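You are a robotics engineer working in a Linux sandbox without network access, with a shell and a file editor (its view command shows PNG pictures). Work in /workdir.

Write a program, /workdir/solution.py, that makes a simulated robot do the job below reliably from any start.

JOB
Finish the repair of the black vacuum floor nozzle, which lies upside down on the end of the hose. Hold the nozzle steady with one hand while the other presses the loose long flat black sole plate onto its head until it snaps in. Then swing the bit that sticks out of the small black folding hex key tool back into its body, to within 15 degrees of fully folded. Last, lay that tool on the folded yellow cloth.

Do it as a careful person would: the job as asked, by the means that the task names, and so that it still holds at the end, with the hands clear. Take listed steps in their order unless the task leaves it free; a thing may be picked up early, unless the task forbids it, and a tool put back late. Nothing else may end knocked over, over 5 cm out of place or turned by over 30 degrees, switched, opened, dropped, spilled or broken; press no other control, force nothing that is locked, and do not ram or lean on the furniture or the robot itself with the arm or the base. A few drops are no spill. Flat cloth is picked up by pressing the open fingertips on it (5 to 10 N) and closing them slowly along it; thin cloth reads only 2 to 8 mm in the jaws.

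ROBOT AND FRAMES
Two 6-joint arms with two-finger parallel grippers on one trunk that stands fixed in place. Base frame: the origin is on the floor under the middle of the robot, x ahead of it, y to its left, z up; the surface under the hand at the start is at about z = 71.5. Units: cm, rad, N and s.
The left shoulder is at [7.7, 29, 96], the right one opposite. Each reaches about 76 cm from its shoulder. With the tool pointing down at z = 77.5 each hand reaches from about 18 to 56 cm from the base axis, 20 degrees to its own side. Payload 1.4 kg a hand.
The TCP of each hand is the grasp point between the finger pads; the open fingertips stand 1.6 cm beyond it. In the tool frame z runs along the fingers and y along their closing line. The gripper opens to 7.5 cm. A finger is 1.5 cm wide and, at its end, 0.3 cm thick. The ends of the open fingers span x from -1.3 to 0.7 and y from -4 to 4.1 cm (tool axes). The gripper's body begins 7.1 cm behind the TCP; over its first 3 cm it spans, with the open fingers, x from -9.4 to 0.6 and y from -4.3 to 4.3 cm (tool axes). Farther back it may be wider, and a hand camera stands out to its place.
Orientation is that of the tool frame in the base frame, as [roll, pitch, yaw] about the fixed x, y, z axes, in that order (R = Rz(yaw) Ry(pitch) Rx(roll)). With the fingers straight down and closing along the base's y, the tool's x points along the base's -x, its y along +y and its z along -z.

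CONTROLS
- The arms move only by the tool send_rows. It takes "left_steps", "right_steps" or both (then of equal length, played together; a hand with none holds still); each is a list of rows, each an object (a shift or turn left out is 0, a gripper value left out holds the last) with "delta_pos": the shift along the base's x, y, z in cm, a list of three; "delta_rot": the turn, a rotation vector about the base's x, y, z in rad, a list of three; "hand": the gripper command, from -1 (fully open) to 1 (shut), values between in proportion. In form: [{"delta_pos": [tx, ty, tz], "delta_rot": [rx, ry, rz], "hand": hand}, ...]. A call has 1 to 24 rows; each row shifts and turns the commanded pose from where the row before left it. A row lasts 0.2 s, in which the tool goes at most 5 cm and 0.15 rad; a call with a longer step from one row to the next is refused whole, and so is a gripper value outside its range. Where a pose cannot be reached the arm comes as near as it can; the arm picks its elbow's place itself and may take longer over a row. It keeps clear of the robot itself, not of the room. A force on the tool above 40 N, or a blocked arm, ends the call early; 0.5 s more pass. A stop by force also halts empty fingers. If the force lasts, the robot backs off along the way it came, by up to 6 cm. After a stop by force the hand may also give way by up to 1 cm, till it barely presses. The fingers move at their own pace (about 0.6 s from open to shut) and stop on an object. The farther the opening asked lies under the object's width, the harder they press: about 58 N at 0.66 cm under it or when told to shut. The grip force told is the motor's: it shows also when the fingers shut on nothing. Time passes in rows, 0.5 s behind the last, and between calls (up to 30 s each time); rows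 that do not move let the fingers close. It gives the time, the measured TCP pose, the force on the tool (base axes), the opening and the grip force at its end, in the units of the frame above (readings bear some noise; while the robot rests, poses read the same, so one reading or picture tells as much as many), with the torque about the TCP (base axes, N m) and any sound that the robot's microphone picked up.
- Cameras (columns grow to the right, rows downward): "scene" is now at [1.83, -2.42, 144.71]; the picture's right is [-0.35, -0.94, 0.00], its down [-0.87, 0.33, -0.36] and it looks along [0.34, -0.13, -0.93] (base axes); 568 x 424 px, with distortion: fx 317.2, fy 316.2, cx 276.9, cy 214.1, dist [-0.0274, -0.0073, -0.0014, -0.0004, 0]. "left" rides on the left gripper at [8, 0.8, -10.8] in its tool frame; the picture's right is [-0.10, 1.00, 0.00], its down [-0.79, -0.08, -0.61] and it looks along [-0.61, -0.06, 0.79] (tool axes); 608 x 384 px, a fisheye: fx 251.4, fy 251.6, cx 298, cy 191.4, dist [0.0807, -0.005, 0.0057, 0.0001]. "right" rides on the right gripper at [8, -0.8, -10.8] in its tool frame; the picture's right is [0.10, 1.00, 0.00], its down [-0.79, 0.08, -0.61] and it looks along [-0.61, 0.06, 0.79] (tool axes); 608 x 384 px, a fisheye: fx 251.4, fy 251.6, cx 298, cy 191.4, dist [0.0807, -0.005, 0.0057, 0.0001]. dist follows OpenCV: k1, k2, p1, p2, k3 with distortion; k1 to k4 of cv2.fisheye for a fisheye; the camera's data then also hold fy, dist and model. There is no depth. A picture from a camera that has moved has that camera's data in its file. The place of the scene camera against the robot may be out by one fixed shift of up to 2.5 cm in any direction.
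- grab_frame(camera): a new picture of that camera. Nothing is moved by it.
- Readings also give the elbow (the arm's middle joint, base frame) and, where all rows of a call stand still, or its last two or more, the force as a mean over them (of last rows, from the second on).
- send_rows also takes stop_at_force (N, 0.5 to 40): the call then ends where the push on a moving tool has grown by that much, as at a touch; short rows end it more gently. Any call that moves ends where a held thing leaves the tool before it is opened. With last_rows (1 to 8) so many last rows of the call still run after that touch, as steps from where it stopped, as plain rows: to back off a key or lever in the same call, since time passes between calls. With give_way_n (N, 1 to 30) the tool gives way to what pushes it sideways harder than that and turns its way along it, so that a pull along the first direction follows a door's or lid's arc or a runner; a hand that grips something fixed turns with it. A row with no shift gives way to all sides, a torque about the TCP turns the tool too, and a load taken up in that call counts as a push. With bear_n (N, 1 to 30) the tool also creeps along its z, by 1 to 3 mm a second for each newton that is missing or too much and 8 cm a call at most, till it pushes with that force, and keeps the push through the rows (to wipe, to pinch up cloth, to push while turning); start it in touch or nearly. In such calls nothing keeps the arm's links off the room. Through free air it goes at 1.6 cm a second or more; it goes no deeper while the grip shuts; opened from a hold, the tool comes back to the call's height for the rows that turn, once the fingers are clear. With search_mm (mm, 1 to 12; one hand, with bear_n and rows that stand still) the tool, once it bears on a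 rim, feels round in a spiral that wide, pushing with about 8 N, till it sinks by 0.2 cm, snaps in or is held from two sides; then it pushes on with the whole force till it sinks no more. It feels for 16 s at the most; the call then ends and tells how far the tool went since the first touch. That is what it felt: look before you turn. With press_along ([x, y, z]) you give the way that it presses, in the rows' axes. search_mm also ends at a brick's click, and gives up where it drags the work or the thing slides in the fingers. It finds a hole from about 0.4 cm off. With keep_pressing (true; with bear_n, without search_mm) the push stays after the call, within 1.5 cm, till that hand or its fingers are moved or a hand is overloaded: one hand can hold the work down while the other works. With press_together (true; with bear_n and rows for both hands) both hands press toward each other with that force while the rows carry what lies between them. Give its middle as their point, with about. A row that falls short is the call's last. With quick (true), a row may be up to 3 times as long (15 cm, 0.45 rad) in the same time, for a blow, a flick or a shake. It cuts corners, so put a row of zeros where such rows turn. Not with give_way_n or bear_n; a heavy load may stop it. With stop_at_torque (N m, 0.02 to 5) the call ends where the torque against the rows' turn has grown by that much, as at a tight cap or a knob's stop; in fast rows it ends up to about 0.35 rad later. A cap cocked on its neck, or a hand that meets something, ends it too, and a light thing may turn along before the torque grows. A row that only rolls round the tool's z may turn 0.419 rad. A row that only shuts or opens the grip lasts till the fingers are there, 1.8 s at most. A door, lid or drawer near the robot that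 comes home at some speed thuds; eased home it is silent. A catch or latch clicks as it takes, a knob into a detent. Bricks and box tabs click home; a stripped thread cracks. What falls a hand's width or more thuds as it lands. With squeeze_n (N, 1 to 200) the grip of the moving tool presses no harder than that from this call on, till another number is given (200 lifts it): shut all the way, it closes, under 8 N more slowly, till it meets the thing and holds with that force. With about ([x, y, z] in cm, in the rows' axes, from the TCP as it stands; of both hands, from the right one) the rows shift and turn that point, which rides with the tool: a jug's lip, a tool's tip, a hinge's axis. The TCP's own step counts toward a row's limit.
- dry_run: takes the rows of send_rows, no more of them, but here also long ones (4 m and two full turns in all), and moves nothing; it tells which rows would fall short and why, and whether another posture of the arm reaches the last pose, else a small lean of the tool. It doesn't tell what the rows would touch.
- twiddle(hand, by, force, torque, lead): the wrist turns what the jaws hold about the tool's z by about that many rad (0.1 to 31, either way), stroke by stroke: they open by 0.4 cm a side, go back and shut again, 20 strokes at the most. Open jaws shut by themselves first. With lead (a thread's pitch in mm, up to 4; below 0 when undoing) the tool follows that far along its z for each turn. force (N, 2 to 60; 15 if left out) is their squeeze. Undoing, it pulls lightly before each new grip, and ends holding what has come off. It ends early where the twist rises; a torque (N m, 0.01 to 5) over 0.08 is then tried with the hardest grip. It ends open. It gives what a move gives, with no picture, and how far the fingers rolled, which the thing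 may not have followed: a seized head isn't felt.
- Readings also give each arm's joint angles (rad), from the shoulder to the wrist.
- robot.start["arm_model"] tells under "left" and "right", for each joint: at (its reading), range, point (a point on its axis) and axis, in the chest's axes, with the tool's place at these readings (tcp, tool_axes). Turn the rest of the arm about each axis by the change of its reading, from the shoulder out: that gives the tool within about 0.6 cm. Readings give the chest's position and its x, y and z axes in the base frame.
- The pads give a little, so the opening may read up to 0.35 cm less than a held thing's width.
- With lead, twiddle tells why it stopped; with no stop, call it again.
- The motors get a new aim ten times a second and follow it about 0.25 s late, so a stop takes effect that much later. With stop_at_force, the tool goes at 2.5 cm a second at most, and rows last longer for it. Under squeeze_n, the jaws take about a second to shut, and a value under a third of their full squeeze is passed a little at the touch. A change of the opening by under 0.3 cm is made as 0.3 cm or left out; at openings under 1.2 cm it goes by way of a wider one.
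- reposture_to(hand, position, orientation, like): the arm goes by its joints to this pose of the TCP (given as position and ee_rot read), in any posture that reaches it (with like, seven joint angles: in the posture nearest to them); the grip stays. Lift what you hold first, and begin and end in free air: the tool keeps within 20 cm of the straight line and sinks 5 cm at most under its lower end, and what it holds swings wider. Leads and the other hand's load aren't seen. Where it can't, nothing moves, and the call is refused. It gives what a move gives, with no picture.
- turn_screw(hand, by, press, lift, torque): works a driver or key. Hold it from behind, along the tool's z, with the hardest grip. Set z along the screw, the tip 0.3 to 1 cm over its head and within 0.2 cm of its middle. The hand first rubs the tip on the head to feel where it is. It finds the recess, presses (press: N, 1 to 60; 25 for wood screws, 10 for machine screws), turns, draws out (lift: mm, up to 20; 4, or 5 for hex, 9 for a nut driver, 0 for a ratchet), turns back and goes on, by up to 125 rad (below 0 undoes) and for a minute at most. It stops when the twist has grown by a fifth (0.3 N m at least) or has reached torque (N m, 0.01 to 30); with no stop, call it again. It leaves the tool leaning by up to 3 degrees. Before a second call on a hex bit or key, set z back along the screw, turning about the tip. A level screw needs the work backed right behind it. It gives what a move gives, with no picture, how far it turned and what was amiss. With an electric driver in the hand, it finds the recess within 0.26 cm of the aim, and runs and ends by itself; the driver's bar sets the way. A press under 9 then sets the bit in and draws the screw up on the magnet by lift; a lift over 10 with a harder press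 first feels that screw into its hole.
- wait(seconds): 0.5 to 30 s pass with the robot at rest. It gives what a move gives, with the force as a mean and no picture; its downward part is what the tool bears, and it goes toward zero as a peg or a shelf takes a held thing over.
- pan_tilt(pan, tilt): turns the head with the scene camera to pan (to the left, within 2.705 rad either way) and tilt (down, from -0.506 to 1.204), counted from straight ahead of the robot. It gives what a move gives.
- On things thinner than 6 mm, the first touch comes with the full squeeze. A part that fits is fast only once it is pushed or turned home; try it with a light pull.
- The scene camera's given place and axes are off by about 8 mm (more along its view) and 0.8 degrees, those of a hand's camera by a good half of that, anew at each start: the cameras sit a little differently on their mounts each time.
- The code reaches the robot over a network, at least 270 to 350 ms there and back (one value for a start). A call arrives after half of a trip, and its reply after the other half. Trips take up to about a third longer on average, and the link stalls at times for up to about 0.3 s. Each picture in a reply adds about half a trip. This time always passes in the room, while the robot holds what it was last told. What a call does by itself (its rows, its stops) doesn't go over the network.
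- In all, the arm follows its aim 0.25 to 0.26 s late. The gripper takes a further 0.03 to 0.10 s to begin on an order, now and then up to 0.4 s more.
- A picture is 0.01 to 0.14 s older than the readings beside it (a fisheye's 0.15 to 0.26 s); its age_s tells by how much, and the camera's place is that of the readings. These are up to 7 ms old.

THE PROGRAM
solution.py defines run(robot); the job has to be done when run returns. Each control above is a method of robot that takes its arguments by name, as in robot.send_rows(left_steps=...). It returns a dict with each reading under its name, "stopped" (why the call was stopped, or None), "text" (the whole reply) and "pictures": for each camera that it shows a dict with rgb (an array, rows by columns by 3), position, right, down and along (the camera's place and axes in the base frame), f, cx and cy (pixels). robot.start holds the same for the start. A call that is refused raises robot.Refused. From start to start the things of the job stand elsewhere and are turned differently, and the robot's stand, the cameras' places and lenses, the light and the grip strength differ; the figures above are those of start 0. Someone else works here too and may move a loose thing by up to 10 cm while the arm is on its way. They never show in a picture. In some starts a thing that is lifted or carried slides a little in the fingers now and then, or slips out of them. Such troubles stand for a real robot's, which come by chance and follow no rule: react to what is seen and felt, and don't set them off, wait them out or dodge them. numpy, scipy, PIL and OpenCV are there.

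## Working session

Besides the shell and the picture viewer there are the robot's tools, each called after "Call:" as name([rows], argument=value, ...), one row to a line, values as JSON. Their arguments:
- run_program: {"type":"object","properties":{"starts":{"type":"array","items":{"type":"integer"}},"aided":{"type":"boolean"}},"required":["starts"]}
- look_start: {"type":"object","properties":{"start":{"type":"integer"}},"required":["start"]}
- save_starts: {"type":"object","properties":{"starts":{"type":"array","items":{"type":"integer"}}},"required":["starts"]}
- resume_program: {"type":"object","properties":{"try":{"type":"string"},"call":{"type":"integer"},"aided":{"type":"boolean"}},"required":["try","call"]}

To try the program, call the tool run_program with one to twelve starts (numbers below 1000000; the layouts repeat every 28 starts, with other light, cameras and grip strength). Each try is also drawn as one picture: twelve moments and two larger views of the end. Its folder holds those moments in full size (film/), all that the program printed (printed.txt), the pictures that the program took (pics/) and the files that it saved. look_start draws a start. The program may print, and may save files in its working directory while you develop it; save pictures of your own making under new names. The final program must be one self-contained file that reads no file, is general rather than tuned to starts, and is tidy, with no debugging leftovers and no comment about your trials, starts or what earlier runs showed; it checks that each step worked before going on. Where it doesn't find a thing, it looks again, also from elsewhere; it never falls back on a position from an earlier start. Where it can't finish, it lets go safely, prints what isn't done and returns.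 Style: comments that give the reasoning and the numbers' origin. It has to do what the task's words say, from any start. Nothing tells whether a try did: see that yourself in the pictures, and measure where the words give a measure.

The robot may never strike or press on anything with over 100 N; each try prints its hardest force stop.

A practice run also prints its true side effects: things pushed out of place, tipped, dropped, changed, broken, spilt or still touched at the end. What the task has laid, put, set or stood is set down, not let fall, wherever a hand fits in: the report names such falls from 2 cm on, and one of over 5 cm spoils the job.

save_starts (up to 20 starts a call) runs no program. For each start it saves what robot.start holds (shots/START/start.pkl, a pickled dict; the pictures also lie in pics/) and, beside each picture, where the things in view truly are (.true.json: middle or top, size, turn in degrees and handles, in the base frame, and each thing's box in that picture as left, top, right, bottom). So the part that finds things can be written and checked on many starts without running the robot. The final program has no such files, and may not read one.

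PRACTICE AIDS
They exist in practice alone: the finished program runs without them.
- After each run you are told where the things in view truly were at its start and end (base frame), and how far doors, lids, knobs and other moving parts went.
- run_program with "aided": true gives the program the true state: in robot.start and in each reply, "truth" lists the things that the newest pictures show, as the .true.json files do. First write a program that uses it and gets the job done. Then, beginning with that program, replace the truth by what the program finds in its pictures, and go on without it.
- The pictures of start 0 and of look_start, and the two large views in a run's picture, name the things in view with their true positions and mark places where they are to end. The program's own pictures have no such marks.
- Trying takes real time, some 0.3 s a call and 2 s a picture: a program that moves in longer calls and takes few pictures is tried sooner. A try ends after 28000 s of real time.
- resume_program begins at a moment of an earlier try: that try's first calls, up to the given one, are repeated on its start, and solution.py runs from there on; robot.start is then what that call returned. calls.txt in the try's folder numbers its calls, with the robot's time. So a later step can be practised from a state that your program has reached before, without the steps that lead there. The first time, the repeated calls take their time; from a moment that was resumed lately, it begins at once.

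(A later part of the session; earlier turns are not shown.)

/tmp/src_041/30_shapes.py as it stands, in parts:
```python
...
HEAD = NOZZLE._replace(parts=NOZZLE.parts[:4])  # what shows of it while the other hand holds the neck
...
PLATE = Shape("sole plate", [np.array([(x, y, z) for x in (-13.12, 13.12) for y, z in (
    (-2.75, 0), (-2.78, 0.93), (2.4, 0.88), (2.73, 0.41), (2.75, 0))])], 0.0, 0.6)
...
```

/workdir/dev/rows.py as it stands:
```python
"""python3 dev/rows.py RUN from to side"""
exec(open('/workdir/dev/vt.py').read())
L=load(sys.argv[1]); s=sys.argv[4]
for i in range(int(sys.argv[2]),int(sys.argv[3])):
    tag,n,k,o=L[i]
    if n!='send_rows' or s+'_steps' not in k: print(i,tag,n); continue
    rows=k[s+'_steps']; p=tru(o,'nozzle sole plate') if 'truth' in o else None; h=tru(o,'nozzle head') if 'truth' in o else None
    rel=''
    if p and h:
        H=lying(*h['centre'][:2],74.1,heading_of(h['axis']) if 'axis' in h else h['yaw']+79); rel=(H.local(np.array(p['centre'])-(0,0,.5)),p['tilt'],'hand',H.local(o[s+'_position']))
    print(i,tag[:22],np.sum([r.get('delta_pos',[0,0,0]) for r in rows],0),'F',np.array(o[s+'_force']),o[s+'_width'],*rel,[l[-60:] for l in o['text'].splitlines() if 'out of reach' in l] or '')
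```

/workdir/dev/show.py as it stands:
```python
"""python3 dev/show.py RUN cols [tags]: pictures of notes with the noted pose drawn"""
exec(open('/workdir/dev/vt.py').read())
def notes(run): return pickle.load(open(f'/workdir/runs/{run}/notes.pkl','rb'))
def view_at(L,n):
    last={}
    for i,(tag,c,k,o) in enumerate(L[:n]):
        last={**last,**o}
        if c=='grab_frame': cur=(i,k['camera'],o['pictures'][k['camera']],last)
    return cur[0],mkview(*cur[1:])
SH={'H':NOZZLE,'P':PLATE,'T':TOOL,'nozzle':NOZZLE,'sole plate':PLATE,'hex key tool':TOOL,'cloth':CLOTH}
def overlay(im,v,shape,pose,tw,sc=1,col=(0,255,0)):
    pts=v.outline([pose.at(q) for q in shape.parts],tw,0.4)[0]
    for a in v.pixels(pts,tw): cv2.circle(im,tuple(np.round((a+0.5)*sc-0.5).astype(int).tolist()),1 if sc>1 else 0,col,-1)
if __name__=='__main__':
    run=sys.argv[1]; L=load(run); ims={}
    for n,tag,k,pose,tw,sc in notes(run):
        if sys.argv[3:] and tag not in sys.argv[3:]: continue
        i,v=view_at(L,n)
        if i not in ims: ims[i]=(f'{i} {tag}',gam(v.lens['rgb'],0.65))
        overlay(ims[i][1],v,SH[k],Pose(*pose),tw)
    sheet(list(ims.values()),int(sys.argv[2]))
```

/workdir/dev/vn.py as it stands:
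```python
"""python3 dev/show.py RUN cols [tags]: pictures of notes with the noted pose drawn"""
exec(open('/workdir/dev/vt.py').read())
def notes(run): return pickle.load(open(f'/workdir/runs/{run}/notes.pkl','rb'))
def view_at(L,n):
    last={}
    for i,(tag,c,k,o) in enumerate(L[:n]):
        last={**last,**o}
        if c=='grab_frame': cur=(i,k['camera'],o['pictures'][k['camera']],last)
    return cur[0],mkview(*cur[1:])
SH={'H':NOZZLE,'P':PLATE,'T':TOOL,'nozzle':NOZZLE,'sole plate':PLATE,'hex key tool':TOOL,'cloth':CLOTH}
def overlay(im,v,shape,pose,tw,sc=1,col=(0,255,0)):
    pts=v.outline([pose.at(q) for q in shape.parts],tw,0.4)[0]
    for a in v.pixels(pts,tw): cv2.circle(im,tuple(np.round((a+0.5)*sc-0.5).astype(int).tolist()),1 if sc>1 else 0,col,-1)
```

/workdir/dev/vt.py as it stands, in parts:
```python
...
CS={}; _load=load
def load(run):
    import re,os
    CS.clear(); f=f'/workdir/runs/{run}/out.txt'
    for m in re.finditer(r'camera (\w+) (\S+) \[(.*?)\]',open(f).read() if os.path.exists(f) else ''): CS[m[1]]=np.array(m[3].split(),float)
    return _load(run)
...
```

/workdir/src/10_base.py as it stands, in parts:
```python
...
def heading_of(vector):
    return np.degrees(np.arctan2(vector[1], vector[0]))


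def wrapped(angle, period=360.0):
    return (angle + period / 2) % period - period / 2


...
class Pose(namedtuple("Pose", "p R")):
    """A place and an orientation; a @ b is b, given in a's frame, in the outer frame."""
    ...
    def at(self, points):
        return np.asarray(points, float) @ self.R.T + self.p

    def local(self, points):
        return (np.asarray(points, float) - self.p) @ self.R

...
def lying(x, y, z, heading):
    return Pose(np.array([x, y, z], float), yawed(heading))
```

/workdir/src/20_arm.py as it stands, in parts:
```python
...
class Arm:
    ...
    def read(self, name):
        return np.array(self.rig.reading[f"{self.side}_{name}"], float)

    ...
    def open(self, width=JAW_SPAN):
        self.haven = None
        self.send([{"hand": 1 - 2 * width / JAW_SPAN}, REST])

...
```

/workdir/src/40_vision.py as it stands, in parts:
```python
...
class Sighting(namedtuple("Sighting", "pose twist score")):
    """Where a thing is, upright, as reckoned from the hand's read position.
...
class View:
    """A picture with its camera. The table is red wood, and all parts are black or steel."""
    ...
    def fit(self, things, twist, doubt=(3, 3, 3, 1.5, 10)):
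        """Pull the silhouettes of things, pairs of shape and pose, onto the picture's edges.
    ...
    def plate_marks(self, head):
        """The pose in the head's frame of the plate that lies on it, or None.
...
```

```bash
cd /workdir; grep -vE "marks|top nozzle" runs/061_start10/out.txt | cut -c1-150
```

```text
===== band
5 top TRUE plate in head [-0.44  0.06 -0.2 ] -0.0
   offset [-0.35 -0.1 ] 0.1
17 landed TRUE plate in head [-0.44  0.06 -0.2 ] -0.0
     tilt 0 width 3.4 hand [-6.36 -0.79  2.56] [ 3.  -1.1  8.2]
19 shut TRUE plate in head [-0.42 -0.08 -0.2 ] -0.0
     tilt 0 width 1.84 hand [-6.35 -0.83  2.51] [ 2.5 -0.7  7.7]
23 lifted TRUE plate in head [-1.72 -0.05  0.4 ] -0.0
     tilt 2 width 1.84 hand [-7.51 -1.02  3.55] [ 2.3  0.1 -4.3]
25 down TRUE plate in head [-0.83  0.2  -0.2 ] -0.0
     tilt 0 width 1.84 hand [-6.63 -0.66  2.63] [-0.1  0.6  4. ]
===== rear+groove
33 top TRUE plate in head [-0.89  0.12 -0.2 ] 1.0
   offset [-0.55 -0.05] 0.6
44 landed TRUE plate in head [-0.89  0.12 -0.2 ] 1.0
     tilt 0 width 4.22 hand [-6.84 -1.37  2.08] [-6.7  1.8  6.9]
46 shut TRUE plate in head [-0.92 -0.11 -0.2 ] -0.0
     tilt 0 width 3.44 hand [-6.85 -1.44  2.15] [-3.4  0.9  7.4]
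50 lifted TRUE plate in head [-0.86 -0.02 -0.2 ] -0.0
     tilt 1 width 3.42 hand [-7.17 -1.4   2.66] [-0.2 -0.4 -7.7]
52 down TRUE plate in head [-0.92 -0.11 -0.1 ] -0.0
     tilt 1 width 3.42 hand [-6.84 -1.3   2.34] [-2.7  0.6  2.8]
===== hole
60 top TRUE plate in head [-0.92 -0.11 -0.2 ] -0.0
   offset [-0.9 -0.2] -0.1
72 landed TRUE plate in head [-0.91 -0.11 -0.2 ] 0.5
     tilt 1 width 4.22 hand [-2.71 -1.43  2.13] [-1.   0.2  3.7]
74 shut TRUE plate in head [-1.   -0.06 -0.2 ] 0.5
     tilt 1 width 3.44 hand [-2.75 -1.45  2.16] [-5.2  1.8  4. ]
78 lifted TRUE plate in head [-1.   -0.05 -0.2 ] -0.0
     tilt 1 width 3.44 hand [-3.07 -1.2   3.23] [-5.9  2.2 -7.9]
80 down TRUE plate in head [-0.94  0.03 -0.1 ] 0.5
     tilt 1 width 3.44 hand [-2.85 -1.39  2.56] [-0.3  1.8 -1.1]
===== band mid
88 top TRUE plate in head [-1.   -0.06 -0.2 ] 0.5
   offset [-0.9  -0.15] 0.1
100 landed TRUE plate in head [-1.   -0.06 -0.2 ] 0.5
     tilt 1 width 3.44 hand [-2.42 -0.91  2.09] [-3.8  3.1  4.3]
102 shut TRUE plate in head [-1.08 -0.   -0.2 ] -0.5
     tilt 0 width 1.84 hand [-2.58 -1.04  2.07] [-2.5  1.5  3.7]
106 lifted TRUE plate in head [-2.44 -0.42  1.1 ] 0.5
     tilt 4 width 1.84 hand [-3.89 -1.43  3.66] [ 0.3  1.2 -1.9]
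108 down TRUE plate in head [-0.67  0.44  0.9 ] 0.5
     tilt 1 width 1.84 hand [-2.2  -0.66  3.23] [-3.   2.3  0.4]
===== edges
116 top TRUE plate in head [-0.58  0.39  0.2 ] 0.5
   offset [-0.3  0.2] 0.1
126 landed TRUE plate in head [-0.58  0.39  0.2 ] 0.5
     tilt 7 width 6.02 hand [-6.33  0.12  2.32] [-0.4 -0.7  6.5]
128 shut TRUE plate in head [-0.58  0.39  0.2 ] 0.5
     tilt 7 width 5.48 hand [-6.32  0.22  2.29] [-4.5  2.5  7.6]
132 lifted TRUE plate in head [-1.83 -0.23  1.  ] 0.5
     tilt 5 width 5.48 hand [-7.49 -0.26  3.51] [-0.9  0.9 -2.5]
134 down TRUE plate in head [-0.75  0.5   0.3 ] 0.5
     tilt 6 width 5.48 hand [-6.4   0.34  2.48] [-1.5  0.2  2.3]
===== edges -3
142 top TRUE plate in head [-0.67  0.44  0.2 ] 0.5
   offset [-0.3  0.2] 0.1
150 landed TRUE plate in head [-0.72  0.36  0.2 ] 0.5
     tilt 7 width 6.16 hand [-6.34  0.16  2.81] [-2.4  0.3  8.9]
152 shut TRUE plate in head [-0.72  0.   -0.2 ] -0.0
     tilt 0 width 4.18 hand [-6.27  0.6   2.14] [-4.3  2.2  6.5]
156 lifted TRUE plate in head [-1.91 -0.16  0.6 ] -0.0
     tilt 3 width 4.18 hand [-7.45  0.3   3.35] [ 4.5 -1.9 -4. ]
158 down TRUE plate in head [-1.03  0.09 -0.1 ] -0.0
     tilt 1 width 4.18 hand [-6.53  0.61  2.28] [-1.   1.5  2. ]
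```

```bash
cd /workdir; grep -h "^grip \[" runs/0[3-6]*/out.txt | awk '{print $2,$6,$7}' | sort | uniq -c; cat > /tmp/o1.py <<'E'
exec(open('/workdir/dev/vn.py').read())
D=[]
for d in sorted(glob.glob('/workdir/runs/0[3-9]*')):
    run=d.split('/')[-1]
    if run[:3]<'033': continue
    try: L=load(run); N=notes(run)
    except Exception: continue
    if run.startswith('061'): CS['left']=np.array([0.53,0.31,-0.21])
    if 'left' not in CS: continue
    prev=None
    for n,tag,k,pose,tw,sc in N:
        if tag=='top' and prev:
            i,v=view_at(L,n); o=L[i][3]
            p=tru(o,'nozzle sole plate') if 'truth' in o else None; h=tru(o,'nozzle head') if 'truth' in o else None
            if p and h and 'axis' in h and abs(h['now'])<1:
                H=lying(*h['centre'][:2],74.1,heading_of(h['axis']))
                D.append((run,i,v.lens,np.array(v.camera.p)-v.lens['position'],tuple(v.hand),o['left_width'] if 'left_width' in o else 6.3,prev,H.local(np.array(p['centre'])-(0,0,.5)),wrapped(p['yaw']+79-H.heading,180)))
        if k=='nozzle' and tag in('top','bare'): prev=(pose,tw)
pickle.dump(D,open('/workdir/dev/topset.pkl','wb')); print(len(D))
E
python3 /tmp/o1.py; cat > /tmp/o2.py <<'E'
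exec(open('/workdir/dev/vn.py').read())
import builtins; pr=builtins.print
def print(*a): pass
from multiprocessing import Pool
D=pickle.load(open('/workdir/dev/topset.pkl','rb'))
def f(d):
    run,i,lens,sh,hand,w,prev,true,th=d
    v=View(lens,sh,Pose(*hand),6.3); head=Sighting(Pose(*prev[0]),prev[1],1); off=lying(0,0,0,0); out=[]
    for k in range(3):
        head,=v.fit([(HEAD._replace(parts=HEAD.parts+[off.at(p) for p in PLATE.parts]),head.pose)],head.twist)
        o=v.plate_marks(head)
        if not o: return None
        off=o; out.append((*off.p[:2],off.heading,head.score))
    return run,i,true,th,np.array(out)
R=[r for r in Pool(4).map(f,D) if r]
pickle.dump(R,open('/tmp/o2.pkl','wb'))
for lo,hi in ((-3,-0.8),(-0.8,-0.27),(-0.27,0.35),(0.35,3)):
    S=[r for r in R if lo<r[2][0]<=hi and abs(r[2][1])<0.8]
    pr(lo,hi,len(S))
    for k in range(3):
        e=np.array([r[4][k,:2]-r[2][:2] for r in S]); pr('   pass',k,e.mean(0),e.std(0),np.abs(e).max(0))
E
time python3 /tmp/o2.py
```

```text
      1 [-10. 0. -38.
      8 [-6. 0. -12.
     24 [-6. 0. -20.
     21 [-6. 0. -28.
     16 [-6. 0. -34.
     11 [-6. 0. -38.
      2 [-8. 0. -34.
      3 [-8. 0. -38.
153
-3 -0.8 7
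   pass 0 [ 0.29 -0.09] [0.17 0.06] [0.56 0.19]
   pass 1 [ 0.28 -0.09] [0.16 0.09] [0.56 0.24]
   pass 2 [ 0.33 -0.09] [0.19 0.07] [0.61 0.22]
-0.8 -0.27 14
   pass 0 [ 0.14 -0.11] [0.14 0.06] [0.37 0.24]
   pass 1 [ 0.17 -0.11] [0.14 0.06] [0.42 0.24]
   pass 2 [ 0.17 -0.12] [0.15 0.06] [0.42 0.24]
-0.27 0.35 108
   pass 0 [ 0.03 -0.06] [0.09 0.06] [0.29 0.19]
   pass 1 [ 0.02 -0.05] [0.09 0.06] [0.29 0.19]
   pass 2 [ 0.02 -0.05] [0.09 0.06] [0.29 0.19]
0.35 3 6
   pass 0 [-0.03 -0.01] [0.09 0.04] [0.15 0.06]
   pass 1 [-0.01 -0.01] [0.08 0.04] [0.15 0.06]
   pass 2 [-0.01 -0.01] [0.08 0.04] [0.15 0.06]
real	0m8.814s
user	0m15.349s
sys	0m1.738s
```

```bash
cd /workdir; python3 - <<'E'
exec(open('/workdir/dev/vt.py').read())
for run in ('060_start5001','060_start5007','060_start5019','060_start5012'):
    L=load(run); print(run,[i for i,x in enumerate(L) if x[0].startswith('open<let_in')],[i for i,x in enumerate(L) if x[3].get('stopped')])
E
python3 dev/rows.py 060_start5007 140 159 left; grep -E "TRUE plate|offset|reseat|missed|snapping|held \[|slipped|folding|hold" runs/060_start5001/out.txt | cut -c1-120
```

```text
060_start5001 [67] [108]
060_start5007 [126, 155, 262, 291, 450] [59, 227, 311, 468]
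060_start5019 [217, 324, 357] [56, 105, 160, 236]
060_start5012 [65, 90] []
140 rise<reseat_plate [0.   0.   1.57] F [ 2.1 -0.2 -1.8] 5.36 [-0.78 -0.07  0.1 ] 1 hand [-5.85 -0.76  3.03] 
141 rise<reseat_plate [0.   0.   1.09] F [-2.5  1.9 -2.5] 5.36 [-1.28 -0.09  0.5 ] 3 hand [-6.35 -0.79  3.51] 
142 settle<let_in [0.   0.   1.21] F [ 6.7 -4.1 -0.7] 5.36 [-1.54 -0.64  2.2 ] 2 hand [-6.65 -1.21  5.07] 
143 settle<let_in [ 0.52 -0.01 -0.35] F [ 5.9 -4.  -1.9] 5.36 [-1.2 -0.5  2. ] 1 hand [-6.35 -0.97  4.74] 
144 settle<let_in [ 1.15 -0.65 -0.02] F [-6.9  4.3  1.3] 5.36 [0.37 0.35 3.5 ] 2 hand [-4.77 -0.33  6.01] 
145 settle<let_in [-0.28  0.28 -1.29] F [-7.6  3.4 -0.5] 5.36 [-0.39  0.15  1.4 ] 1 hand [-5.45 -0.44  4.2 ] 
146 settle<let_in [ 0.2  -0.21  0.52] F [ 1.2 -0.5 -0.9] 5.36 [-0.13  0.34  1.5 ] 1 hand [-5.24 -0.24  4.33] 
147 settle<poise [-0.08 -0.16 -0.51] F [ 4.2 -3.6 -0.8] 5.36 [-0.13  0.34  0.8 ] 1 hand [-5.19 -0.33  3.64] 
148 settle<let_in [-0.04 -0.06 -0.72] F [ 7.6 -4.   0.1] 5.36 [0.15 0.39 0.5 ] 0 hand [-4.91 -0.24  3.27] 
149 settle<let_in [-0.27  0.12 -0.35] F [ 7.1 -3.6  1.3] 5.36 [0.15 0.39 0.5 ] 0 hand [-4.96 -0.28  3.26] 
150 settle<let_in [-0.21  0.1  -0.34] F [ 3.  -1.4  1.2] 5.36 [0.01 0.36 0.5 ] 0 hand [-4.96 -0.36  3.24] 
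151 settle<let_in [-0.14  0.14 -0.32] F [-0.1  0.4  2. ] 5.36 [0.09 0.3  0.5 ] 0 hand [-4.98 -0.37  3.2 ] 
152 settle<let_in [-0.12  0.13 -0.28] F [-4.1  2.   2.4] 5.36 [0.09 0.3  0.5 ] 0 hand [-5.06 -0.32  3.16] 
153 settle<let_in [-0.12  0.04 -0.24] F [-0.1  1.8  2.2] 5.36 [0.09 0.3  0.5 ] 0 hand [-5.04 -0.4   3.16] 
154 settle<let_in [-0.07  0.1  -0.24] F [-8.7  5.4  2.6] 5.36 [0.09 0.3  0.5 ] 0 hand [-5.07 -0.39  3.13] 
155 open<let_in [0 0 0] F [ 0.1 -0.1 -0.2] 6.34 [0.06 0.44 0.2 ] 7 hand [-4.99 -0.33  3.25] 
156 rise<let_in [0.  0.  3.2] F [-0.9  0.9 -2.1] 6.34 [ 1.    0.04 -0.2 ] 0 hand [-6.13 -1.02  3.97] 
157 rise<let_in [0.   0.   2.48] F [-1.4  0.6 -2.2] 6.34 [ 1.    0.04 -0.2 ] 0 hand [-6.19 -0.92  6.37] 
158 open<plate_offset [0 0 0] F [-0.5  0.3 -1.8] 6.34 [ 1.    0.04 -0.2 ] 0 hand [-6.19 -0.91  6.38] 
held [-8.19  0.09  1.84] [  0.39 -39.16   1.09]
73 top TRUE plate in head [-1.25  0.12 -0.2 ] -0.0
   offset [-1.1  0.1] 0.4
   reseat
   missed 0.0
91 top TRUE plate in head [-1.42 -0.13 -0.2 ] -0.0
   offset [-1.2  -0.25] -0.1
   reseat
held [-6.38  0.2   2.15] [ -2.8  -19.45   0.77]
snapping the sole plate in: stopped in row 3 (left hand): the held thing left the tool; the commanded pose is now the me
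152 top TRUE plate in head [-0.02  0.86  0.2 ] -0.0
   offset [0.15 0.65] -0.1
   reseat
   missed 0.0
177 top TRUE plate in head [ 0.22 -0.03 -0.2 ] -0.0
   offset [ 0.2  -0.05] -0.3
190 top TRUE plate in head [-0.03  0.14 -0.1 ] -0.0
   offset [ 0. -0.] -0.3
   hold 0.02 0.63
folding the bit: the hex key tool has slid in the fingers
   hold 0.06 0.41
folding the bit: the hex key tool has slid in the fingers
   hold 0.4 0.05
   hold 0.04 0.11
   hold 0.76 0.05
   hold 0.71 0.05
   hold 0.58 0.02
   hold 0.61 0.06
```

```bash
cd /workdir && wc -l src/*.py && cat src/10_base.py src/20_arm.py
```

```text
   89 src/10_base.py
  209 src/20_arm.py
   61 src/30_shapes.py
  337 src/40_vision.py
  117 src/50_find.py
  229 src/60_plate.py
  239 src/70_tool.py
   42 src/80_cloth.py
   42 src/90_run.py
 1365 total
"""Snap the sole plate onto the nozzle, fold the hex key tool, lay it on the cloth.

Lengths are in cm, forces in N, named angles (heading, tilt, lean) in degrees.
"""
import copy
from collections import Counter, namedtuple
from contextlib import suppress

import cv2
import numpy as np
from scipy.spatial.transform import Rotation

TABLE = 71.5  # height of the work top, from the task; contacts are found by touch
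UP = np.array([0.0, 0.0, 1.0])


class Trouble(Exception):
    """A step did not turn out as it should; the text says what was seen or felt."""


class Slip(Trouble):
    """What the hand held has slid in its fingers, or left them."""


class Undone(Trouble):
    """The result of the step before has not lasted."""


# ---------------------------------------------------------------- geometry

def turn(vector):
    """Rotation matrix of a rotation vector (rad)."""
    return Rotation.from_rotvec(vector).as_matrix()


def turn_between(start, end):
    """Rotation vector (rad, base axes) that takes one orientation to another."""
    return Rotation.from_matrix(end @ start.T).as_rotvec()


def yawed(heading):
    return turn(np.radians(heading) * UP)


def heading_of(vector):
    return np.degrees(np.arctan2(vector[1], vector[0]))


def wrapped(angle, period=360.0):
    return (angle + period / 2) % period - period / 2


def pointing(heading, tilt=0.0, lean=0.0):
    """Hand orientation: fingers down, then tilted toward the heading and leant to its left.

    The jaws close across the heading. The camera rides behind the fingers, and
    the gripper's body stands out ahead of them.
    """
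    return (yawed(heading) @ turn([np.radians(lean), 0, 0]) @ turn([0, -np.radians(tilt), 0])
            @ np.diag([-1.0, 1.0, -1.0]))


class Pose(namedtuple("Pose", "p R")):
    """A place and an orientation; a @ b is b, given in a's frame, in the outer frame."""

    def __matmul__(self, other):
        return Pose(self.at(other.p), self.R @ other.R)

    def at(self, points):
        return np.asarray(points, float) @ self.R.T + self.p

    def local(self, points):
        return (np.asarray(points, float) - self.p) @ self.R

    def inverse(self):
        return Pose(-self.p @ self.R, self.R.T)

    def shifted(self, offset):
        return Pose(self.p + offset, self.R)

    @property
    def heading(self):
        return heading_of(self.R[:, 0])


def lying(x, y, z, heading):
    return Pose(np.array([x, y, z], float), yawed(heading))


# ---------------------------------------------------------------- arms

JOINTS = [0, 1, 3, 4, 5, 6]  # the third of the seven readings is a fixed dummy
STIFFNESS = np.array([80.0, 80.0, 80.0, 10.0, 10.0, 10.0])  # N m/rad: motor torque over joint lag
JAW_SPAN = 7.5
MAX_ROWS = 24
MAX_LEAD = 2.0  # more than the joints' sag and friction need; at 2 to 6 N/cm it keeps a blocked hand gentle
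REST = {"delta_pos": [0, 0, 0]}


def row_between(start, end, count=1):
    """The row that, played count times, leads from one pose to the other."""
    return {"delta_pos": ((end.p - start.p) / count).tolist(),
            "delta_rot": (turn_between(start.R, end.R) / count).tolist()}


class Arm:
    """One arm. Rows shift the commanded pose ("aim"), which the soft joints trail."""

    def __init__(self, rig, side):
        self.rig, self.side = rig, side
        model = rig.reading["arm_model"][side]
        chest = np.array(rig.reading["chest position"])
        self.home = np.array(model["at"])[JOINTS]
        self.limits = np.array(model["range"])[JOINTS]
        self.points = np.array(model["point"])[JOINTS] + chest
        axes = np.array(model["axis"])[JOINTS]
        self.axes = axes / np.linalg.norm(axes, axis=1, keepdims=True)
        self.tool = Pose(np.array(model["tcp"]) + chest,
                         Rotation.from_matrix(np.array(model["tool_axes"]).T).as_matrix())
        self.aim = self.pose
        self.twist = np.eye(3)  # how the hand was last seen to be turned from its reading
        self.camera_shift = np.zeros(3)  # in the tool frame: where its camera truly sits against the given place
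        self.haven = None  # while the jaws are shut: an aim at which what they hold rests on its support

    def read(self, name):
        return np.array(self.rig.reading[f"{self.side}_{name}"], float)

    @property
    def pose(self):
        return Pose(self.read("position"), Rotation.from_euler("xyz", self.read("ee_rot")).as_matrix())

    @property
    def width(self):
        return float(self.read("width"))

    @property
    def joints(self):
        return self.read("joint angles")[JOINTS]

    def look(self):
        picture = self.rig.call("grab_frame", camera=self.side)["pictures"][self.side]
        return View(picture, self.pose.R @ self.camera_shift, self.pose, self.width)

    def outward(self, point):
        """Heading from the shoulder's upright axis to a point."""
        return heading_of(point - self.points[0])

    def forward(self, joints):
        """Tool pose at these joint angles, and its Jacobian (m and rad per rad)."""
        frame = Pose(np.zeros(3), np.eye(3))
        points, axes = [], []
        for point, axis, change in zip(self.points, self.axes, joints - self.home):
            points.append(frame.at(point))
            axes.append(frame.R @ axis)
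            R = turn(axis * change)
            frame = frame @ Pose(point - R @ point, R)
        pose = frame @ self.tool
        return pose, np.vstack([np.cross(axes, (pose.p - points) / 100).T, np.transpose(axes)])

    def solve(self, pose, joints=None):
        """Joint angles for a pose (damped least squares), or None if it is out of reach."""
        joints = self.home.copy() if joints is None else joints
        weight = np.array([100, 100, 100, 20, 20, 20.0])  # 1 rad counts as 20 cm, the hand's length
        for _ in range(60):
            now, jacobian = self.forward(joints)
            error = np.r_[pose.p - now.p, 20 * turn_between(now.R, pose.R)]
            if np.linalg.norm(error) < 0.02:
                return joints
            J = jacobian * weight[:, None]
            step = J.T @ np.linalg.solve(J @ J.T + np.eye(6), error)
            joints = np.clip(joints + step * min(1, 0.4 / np.abs(step).max()), *self.limits.T)
        return None

    def reaches(self, *poses):
        """True with room to spare (1.5 cm farther out, 0.05 rad inside each joint's range) and clear of the robot."""
        way = [self.aim]
        for pose in poses:
            joints = self.solve(pose.shifted(1.5 * yawed(self.outward(pose.p))[:, 0]))
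            if joints is None or np.abs(joints[:, None] - self.limits).min() < 0.05 or self.solve(pose) is None:
                return False
            way += self.route(way[-1], pose, MAX_ROWS // len(poses))
        return self.may_follow(way[1:])

    def may_follow(self, poses):
        rows = [row_between(*pair) for pair in zip([self.aim] + poses, poses)]
        return "every row is in reach" in self.rig.call("dry_run", **{f"{self.side}_steps": rows})["text"]

    def route(self, start, end, count=None):
        """Poses from start to end, even in the joints so that each is in reach, and never below both."""
        first, last = self.solve(start, self.joints), self.solve(end)
        if last is None:
            raise Trouble(f"the {self.side} hand cannot reach {np.round(end.p)}")
        first = self.joints if first is None else first
        count = count or int(np.abs(last - first).max() / 0.1) + 1
        way = [self.forward(first + (last - first) * k / count)[0] for k in range(1, count)]
        return [via.shifted(UP * max(0, min(start.p[2], end.p[2]) - via.p[2])) for via in way] + [end]

    def send(self, rows, **options):
        """Play rows; a stop, or a row that falls short, leaves the aim where the hand is."""
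        for first in range(0, len(rows), MAX_ROWS):
            part = rows[first:first + MAX_ROWS]
            reply = self.rig.call("send_rows", **{f"{self.side}_steps": part}, **options)
            for row in part:
                self.aim = Pose(self.aim.p + row.get("delta_pos", 0),
                                turn(row.get("delta_rot", np.zeros(3))) @ self.aim.R)
            short = [line for line in reply["text"].splitlines() if "out of reach" in line]
            if reply["stopped"] or short:
                self.aim = self.pose
                reason = reply["stopped"] or short[0]
                raise (Slip if "left the tool" in reason else Trouble)(reason)

    def follow(self, poses, step=3.5, rest=1, **options):
        """Move the aim through these poses in straight lines, then rest for some rows."""
        rows = []
        for start, end in zip([self.aim] + poses, poses):
            count = int(max(np.linalg.norm(end.p - start.p) / step,
                            np.linalg.norm(turn_between(start.R, end.R)) / 0.13)) + 1
            rows += [row_between(start, end, count)] * count
        self.send(rows + [REST] * rest, **options)

    def go(self, pose, **options):
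        self.follow([pose], **options)

    def travel(self, pose, rest=2):
        """A long move through free air. The rest lets the fisheye's picture, 0.26 s old at most, catch up."""
        self.follow(self.route(self.aim, pose), rest=rest)

    def settle(self, pose, within=0.15):
        """Go to a nearby pose, nudging the aim till the reading, which sag and friction hold off it, is there."""
        for _ in range(7):
            shift, rotation = pose.p - self.pose.p, turn_between(self.pose.R, pose.R)
            if np.linalg.norm(shift) < within and np.linalg.norm(rotation) < within / 15:
                return
            lead = self.aim.p + shift - pose.p
            lead *= min(1, MAX_LEAD / (np.linalg.norm(lead) + 1e-9))
            self.go(Pose(pose.p + lead, turn(rotation) @ self.aim.R), step=2)
        if np.linalg.norm(pose.p - self.pose.p) > within + 0.5:
            raise Trouble(f"the {self.side} hand is held {np.linalg.norm(pose.p - self.pose.p):.1f} cm off its goal")

    def poise(self, pose, gap, within=0.2):
        """Stand this far over a pose; gives the aim that would bring the hand right to it."""
        self.settle(pose.shifted(gap * UP), within)
        return self.aim.shifted(-gap * UP)

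    def rise(self, height):
        """Lift straight up by at least this much."""
        top = self.pose.p[2] + height
        for _ in range(3):
            if self.pose.p[2] < top - 0.15:
                self.go(self.aim.shifted(UP * (top + 0.2 - self.pose.p[2])), step=2)

    def pressing(self, force, aim):
        """The aim that adds a straight downward push to a given one. Aiming lower alone would push outward too."""
        joints = self.solve(aim, self.joints)
        if joints is not None:
            return self.forward(joints - force * self.forward(joints)[1][2] / STIFFNESS)[0]
        raise Trouble(f"the {self.side} hand is at the end of its reach")

    def retake_aim(self):
        """After bear_n has crept by an untold way, name the pose outright. The hand must be in free air."""
        self.aim = self.pose.shifted(0.5 * UP)
        self.rig.call("reposture_to", hand=self.side, position=self.aim.p.tolist(),
                      orientation=self.read("ee_rot").tolist(), like=self.read("joint angles").tolist())

    def open(self, width=JAW_SPAN):
        self.haven = None
        self.send([{"hand": 1 - 2 * width / JAW_SPAN}, REST])

    def shut(self, squeeze):
        self.haven = self.aim
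        self.send([{"hand": 1}] + [REST] * 5, squeeze_n=squeeze)
        return self.width


class Rig:
    """The robot, its latest readings and its two arms."""

    def __init__(self, robot):
        self.robot, self.reading = robot, dict(robot.start)
        self.left, self.right = Arm(self, "left"), Arm(self, "right")
        self.sounds = ""  # all that the microphone has picked up
        self.misses = Counter()  # for each thing: how often a hand has not found it where it was said to be
        self.scene_shift = np.zeros(3)  # brings the scene camera into agreement with the right hand's

    def call(self, control, **arguments):
        try:
            reply = getattr(self.robot, control)(**arguments)
        except self.robot.Refused as refusal:
            raise Trouble(f"{control} was refused: {refusal}") from refusal
        self.reading.update(reply)
        self.sounds += str(reply.get("heard") or "")
        return reply

    def scan(self, pan, tilt):
        self.call("pan_tilt", pan=pan, tilt=tilt)
        return View(self.call("grab_frame", camera="scene")["pictures"]["scene"], self.scene_shift)
```

```bash
cd /workdir && cat src/60_plate.py src/90_run.py
```

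```text
# ---------------------------------------------------------------- step 1: the sole plate

NECK = np.array([-0.9, -13.7, 0.0])  # a straight piece of the neck, far enough back to leave the other hand room
TIP = 1.6  # the fingertips end this far below the TCP, at any tilt from 0 to 35 degrees
BRISTLES, PLATE_TOP = 0.35, 0.9  # heights over the face of the head
ROOMY = 9.0  # a plate this far from the head's middle line leaves room for an open finger between them
RELEASE = 6.3  # an opening that frees the plate; over the head, a wider one would brush a wheel


def hold_nozzle(rig, rough, beside):
    """Grip the neck with the right hand; gives the nozzle's pose."""
    hand = rig.right
    hand.open()
    hand.travel(stance(hand, rough, (0, -10, 13), 90, (15, 25, 35)))
    nozzle = sight(hand, hand.look(), NOZZLE, rough.pose, 12, headings=near(rough.pose.heading, 30),
                   least=0.38, beside=beside)  # the rear wall lies in shadow, which costs some of the fit
    note('neck', nozzle, 'nozzle')  #D
    if np.linalg.norm(nozzle.pose.p - rough.pose.p) < 5:  # no more than the cameras can disagree by
        rig.scene_shift += nozzle.pose.p - rough.pose.p
    grip = pointing(73, 33)  # along that piece, and leaning back from the head
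    hand.travel(nozzle.hand(NECK + 5.5 * UP, grip), rest=0)
    hand.settle(nozzle.hand(NECK, grip), within=0.25)
    if abs(hand.shut(30) - 3.8) > 0.5:  # the neck is 3.9 thick, and the pads give up to 0.35
        raise Trouble(f"the jaws read {hand.width:.1f} cm on the nozzle's neck")
    return nozzle.pose


def plate_grip(hand, plate, head):
    """How to take the plate: as central and upright as reach allows, but with its near end in view."""
    for along in (-6, -8, -10, -11.5):
        for tilt in (12, 20, 28, 34, 38):
            grip = Pose(np.array([along, 0, TIP]), pointing(0, tilt))
            if hand.reaches(*(thing.hand(grip.p + offset, grip.R) for thing in (head, plate)
                              for offset in ((-3, 0, 3), (0, 0, 0), (0, 0, 5)))):
                return grip
    raise Trouble("the sole plate is out of reach")


def make_room(hand, nozzle, across):
    """Slide the held nozzle back from a plate that lies this far from its middle line; gives its new pose."""
    before = hand.pose
    hand.settle(before.shifted(min(across - ROOMY, 0) * nozzle.R[:, 1]), within=0.4)
    hand.haven = hand.aim
    print('   slid', hand.pose.p - before.p, hand.read('force'))  #D
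    return nozzle.shifted(hand.pose.p - before.p)


def fetch_plate(hand, view, head, guess):
    """Grip the plate by its long edges; gives the head and the plate as last seen, and the grip."""
    plate = facing(sight(hand, view.without(NOZZLE, head), PLATE, guess, 13), head.pose.heading)
    plate, head = track(hand, view, [(PLATE, plate), (HEAD, head)])
    note('over', plate, 'sole plate'); note('over', head, 'nozzle')  #D
    grip = plate_grip(hand, plate, head)
    print('grip', grip.p, np.degrees(turn_between(pointing(0), grip.R)))  #D
    # The plate will hide the head, so the head is measured now, from the posture that will place it.
    hand.travel(head.hand(grip.p + (-2.5, 0, 3), grip.R))
    head, plate = track(hand, hand.look(), [(HEAD, head), (PLATE, plate)])
    note('bare', head, 'nozzle'); note('bare', plate, 'sole plate')  #D
    hand.follow([plate.hand(grip.p + (-2.5, 0, height), grip.R) for height in (6, 3)], rest=2)
    plate, = track(hand, hand.look(), [(PLATE, plate)])
    note('pre', plate, 'sole plate')  #D
    if not grip_plate(hand, plate, grip, 0):  # one edge is only 0.4 high, so the fingertips must be on the table
        raise Trouble(f"the jaws read {hand.width:.1f} cm on the sole plate")
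    return head, plate, grip


def grip_plate(hand, plate, grip, floor):
    """Go down beside the plate's long edges till the fingertips rest at this height in its frame; True if they grip it."""
    touching = hand.poise(plate.hand(grip.p + floor * UP, grip.R), 0.8, within=0.15)
    hand.go(hand.pressing(5, touching), step=1)  # pictures tell the height only to that 0.8 cm
    print('touch', plate.pose.local(hand.pose.p), grip.p, hand.read('force'))  #D
    return abs(hand.shut(50) - 5.4) < 0.2  # the plate is 5.5 wide, and the pads give a little


def hand_in(hand, sighting):
    """The hand's pose in a thing's frame."""
    return sighting.pose.inverse() @ Pose(hand.pose.p, sighting.twist @ hand.pose.R)


def let_in(hand, head, held, drop):
    """Let the held plate into the channel between the head's bristles, from this far over its seat.

    The aim is a little toward the front row of bristles, off which the plate slides in; on the rear row it would ride.
    """
    print('held', held.p, np.degrees(turn_between(pointing(0), held.R)))  #D
    seat = head.hand(held.p + (0.03, 0.3, drop), held.R)
    over = seat.shifted(1.8 * UP)  # on the way the hand sags by up to 1 cm, and the plate's ribs would catch
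    hand.settle(Pose(np.r_[hand.pose.p[:2], over.p[2]], over.R), within=0.5)  # level first, as its far end may droop
    hand.settle(over, within=0.5)
    hand.poise(seat, 0.9)
    hand.settle(seat, within=0.08)
    hand.open(RELEASE)
    hand.rise(3)


def place_plate(hand, head, plate, grip):
    """Carry the plate over to the head."""
    # First out from under whatever overhangs its far end, then up beside the head.
    sideways = -np.clip(head.pose.local(plate.pose.p)[1] - 9.5, 0, 3) * head.pose.R[:, 1]
    hand.settle(plate.hand(grip.p + 0.9 * UP, grip.R), within=0.4)
    hand.go(hand.aim.shifted(sideways), step=1.5, rest=0)
    hand.haven = hand.haven.shifted(sideways)
    hand.rise(3.0)
    guess = Pose(hand.pose.p, hand.twist @ hand.pose.R) @ grip.inverse()
    plate, = track(hand, hand.look(), [(PLATE, plate._replace(pose=guess))])
    note('held', plate, 'sole plate')  #D
    held = hand_in(hand, plate)
    try:
        let_in(hand, head, held, 0.6)  # the fingertips are then just over the bristles
    except Slip:  # across the head's edge it would spoil any new view of the head, so that is put right at once
        along, across, _ = (hand_in(hand, head) @ held.inverse()).p
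        print('   slipped at', along, across)  #D
        hand.rise(3)
        if across > 3.3:  # beyond the front bristles it tips off, and its middle comes to lie at 5.5 or more
            make_room(hand.rig.right, head.pose, max(across, 5.5))
            raise
        push_in(hand, head, along, across)


def push_in(hand, head, along, across):
    """Push a plate that overhangs the head back by its front edge, with the shut fingertips just over the bristles."""
    stroke = -(across + 1) * head.pose.R[:, 1]
    poses = (head.hand((along - 1, across + 4.2, BRISTLES + 0.2 + TIP), pointing(0, tilt)) for tilt in (10, 18, 26, 32, 38))
    pose = first_in_reach(hand, poses, lambda pose: (pose.shifted(2 * UP), pose))
    hand.shut(60)
    hand.travel(pose.shifted(2 * UP), rest=0)
    hand.settle(pose)
    with suppress(Trouble):  # it ends against the plate in its channel
        hand.settle(pose.shifted(stroke), within=0.3)
    hand.rise(3)
    hand.look(); rel('pushed')  #D


def reseat_plate(hand, head, offset):
    """Take the plate by what stands out over the bristles, and let it in anew. Dragging would not do: its ribs catch.

    The front edge is the low one. So the hand leans till that fingertip is the first to land, on the bristles' ridge:
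    midway between the plate's edge, 2.75 from the plate's middle, and the ridge's far side, 3.2 from the head's.
    """
    print('   reseat')  #D
    plate = head._replace(pose=head.pose @ offset)
    grip = plate_grip(hand, plate, head)
    grip = Pose(grip.p - (0, offset.p[1] / 2, 0), turn([np.radians(-3), 0, 0]) @ grip.R)
    hand.open(6.15)
    hand.travel(plate.hand(grip.p + 2.5 * UP, grip.R), rest=0)
    if grip_plate(hand, plate, grip, BRISTLES + 0.15):
        held = hand_in(hand, plate)
        hand.rise(1.5)
        let_in(hand, head, held, 0.5)
    else:
        print('   missed', hand.width)  #D
        put_back(hand)
        hand.rise(3)


def plate_offset(hand, head):
    """Look down on the head; gives it anew, and the plate's pose on it."""
    hand.open(RELEASE)
    hand.travel(stance(hand, head, (-8, 0, 5), 0, (0, 8, 16, 24, 32)))
    view = hand.look()
    head, = track(hand, view, [(COVERED_HEAD, head)])
    note('top', head, 'nozzle'); rel('top')  #D
    offset = view.plate_marks(head)
    if not offset:
        raise Trouble("the sole plate does not show on the head")
    print('   offset', offset.p[:2], round(offset.heading, 1))  #D
    return head, offset


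def press_plate(hand, head):
    """Press on the plate's very middle, as it only tips if pressed beside it; up to the 30 N that such a fit may need.

    Upright fingers spare the soft wrist. The deep aim that gives the force must keep clear of the other arm too.
    """
    poses = (head.hand((-0.5, 0, PLATE_TOP + TIP), pointing(heading, tilt, lean))
             for tilt in (10, 18, 26, 32, 38) for heading, lean in ((0, 0), (15, 0), (20, -10)))
    pose = first_in_reach(hand, poses, lambda pose: (pose.shifted(3 * UP), pose, hand.pressing(30, pose)))
    print('   touch at', np.degrees(turn_between(head.twist.T @ head.pose.R @ pointing(0), pose.R)))  #D
    hand.shut(60)
    hand.travel(pose.shifted(2.5 * UP), rest=0)
    touching = hand.poise(pose, 0.6)
    hand.go(hand.pressing(20, touching), step=1.2, rest=2)  # a deeper aim would count as a blocked arm
    print('   press', head.pose.local(hand.pose.p), hand.read('force'), hand.rig.sounds)  #D
    if "snap" not in hand.rig.sounds:
        way = hand.pressing(30, touching).p - hand.aim.p
        way /= np.linalg.norm(way)
        with suppress(Trouble):  # at full stretch the arm ends this as blocked, which only lets the force off
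            hand.follow([], rest=15, bear_n=min(30, -32 * way[2]), press_along=way.tolist())
        print('   bear', way, head.pose.local(hand.pose.p), hand.read('force'), hand.rig.sounds)  #D
    hand.go(touching, step=2, rest=0)
    hand.rise(3)
    hand.retake_aim()


def fit_plate(rig):
    """Hold the nozzle, put the plate on its head, and line it up and press till it is heard to snap."""
    if "snap" in rig.sounds:
        return
    hand = rig.left
    rough = survey(rig.right, NOZZLE)
    beside = None  # the plate's pose in the nozzle's frame; if it is not to be seen, it may lie on the head already
    with suppress(Trouble):
        beside = rough.pose.inverse() @ survey(hand, PLATE).pose
    nozzle = hold_nozzle(rig, rough, beside)
    spot = Sighting(nozzle @ (beside or lying(0, 10, -NOZZLE.height, 0)), np.eye(3), 0)
    if beside and abs(beside.p[0]) < 15 and 5 < beside.p[1] < ROOMY:
        nozzle = make_room(rig.right, nozzle, beside.p[1])
        beside = nozzle.inverse() @ spot.pose
    hand.open()
    hand.travel(stance(hand, facing(spot, nozzle.heading), (-12, -5, 14), 0, (5, 15, 25, 35, 45)))
    view = hand.look()
    head = sight(hand, view, HEAD, nozzle, 5, headings=near(nozzle.heading), beside=beside)
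    if beside:
        head, plate, grip = fetch_plate(hand, view, head, head.pose @ beside)
        place_plate(hand, head, plate, grip)
    for _ in range(4):
        for _ in range(3):
            head, offset = plate_offset(hand, head)
            # Beyond this it rides on the bristles or misses the catches; pressing drags it back a little.
            if -0.13 < offset.p[0] < 0.27 and abs(offset.p[1]) < 0.3 and abs(offset.heading) < 1.7:
                break
            reseat_plate(hand, head, offset)
        press_plate(hand, head)
        if "snap" in rig.sounds:
            plate_offset(hand, head)  #D
            rig.right.open()
            return
    raise Trouble("the sole plate does not snap in")

# ---------------------------------------------------------------- the job

def get_ready(rig):
    for arm in (rig.left, rig.right):
        calibrate(arm)


STEPS = [("checking the hands' cameras", get_ready), ("snapping the sole plate in", fit_plate), ("folding the bit", fold_bit),
         ("laying the tool on the cloth", lay_tool)]
MAX_TROUBLES = 10


def clear_hands(rig):
    """Park both hands. A stop on the way out has backed the hand off, so another go may get through."""
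    for arm in (rig.left, rig.right):
        for _ in range(3):
            try:
                park(arm)
                break
            except Trouble as trouble:
                print(f"parking the {arm.side} hand: {trouble}")


def run(robot):
    """Each step begins with clear hands and a fresh look, so after any trouble it can simply begin again."""
    rig = Rig(robot)
    clear_hands(rig)
    done = troubles = 0
    while done < len(STEPS) and troubles < MAX_TROUBLES:
        name, step = STEPS[done]
        try:
            step(rig)
            done += 1
        except Trouble as trouble:
            print(f"{name}: {trouble}")
            troubles += 1
            done -= isinstance(trouble, Undone)
        clear_hands(rig)
    if done < len(STEPS):
        print("Not done: " + ", ".join(name for name, _ in STEPS[done:]) + ".")
    else:
        print("Done: the sole plate is snapped in, and the folded tool lies on the cloth.")
```

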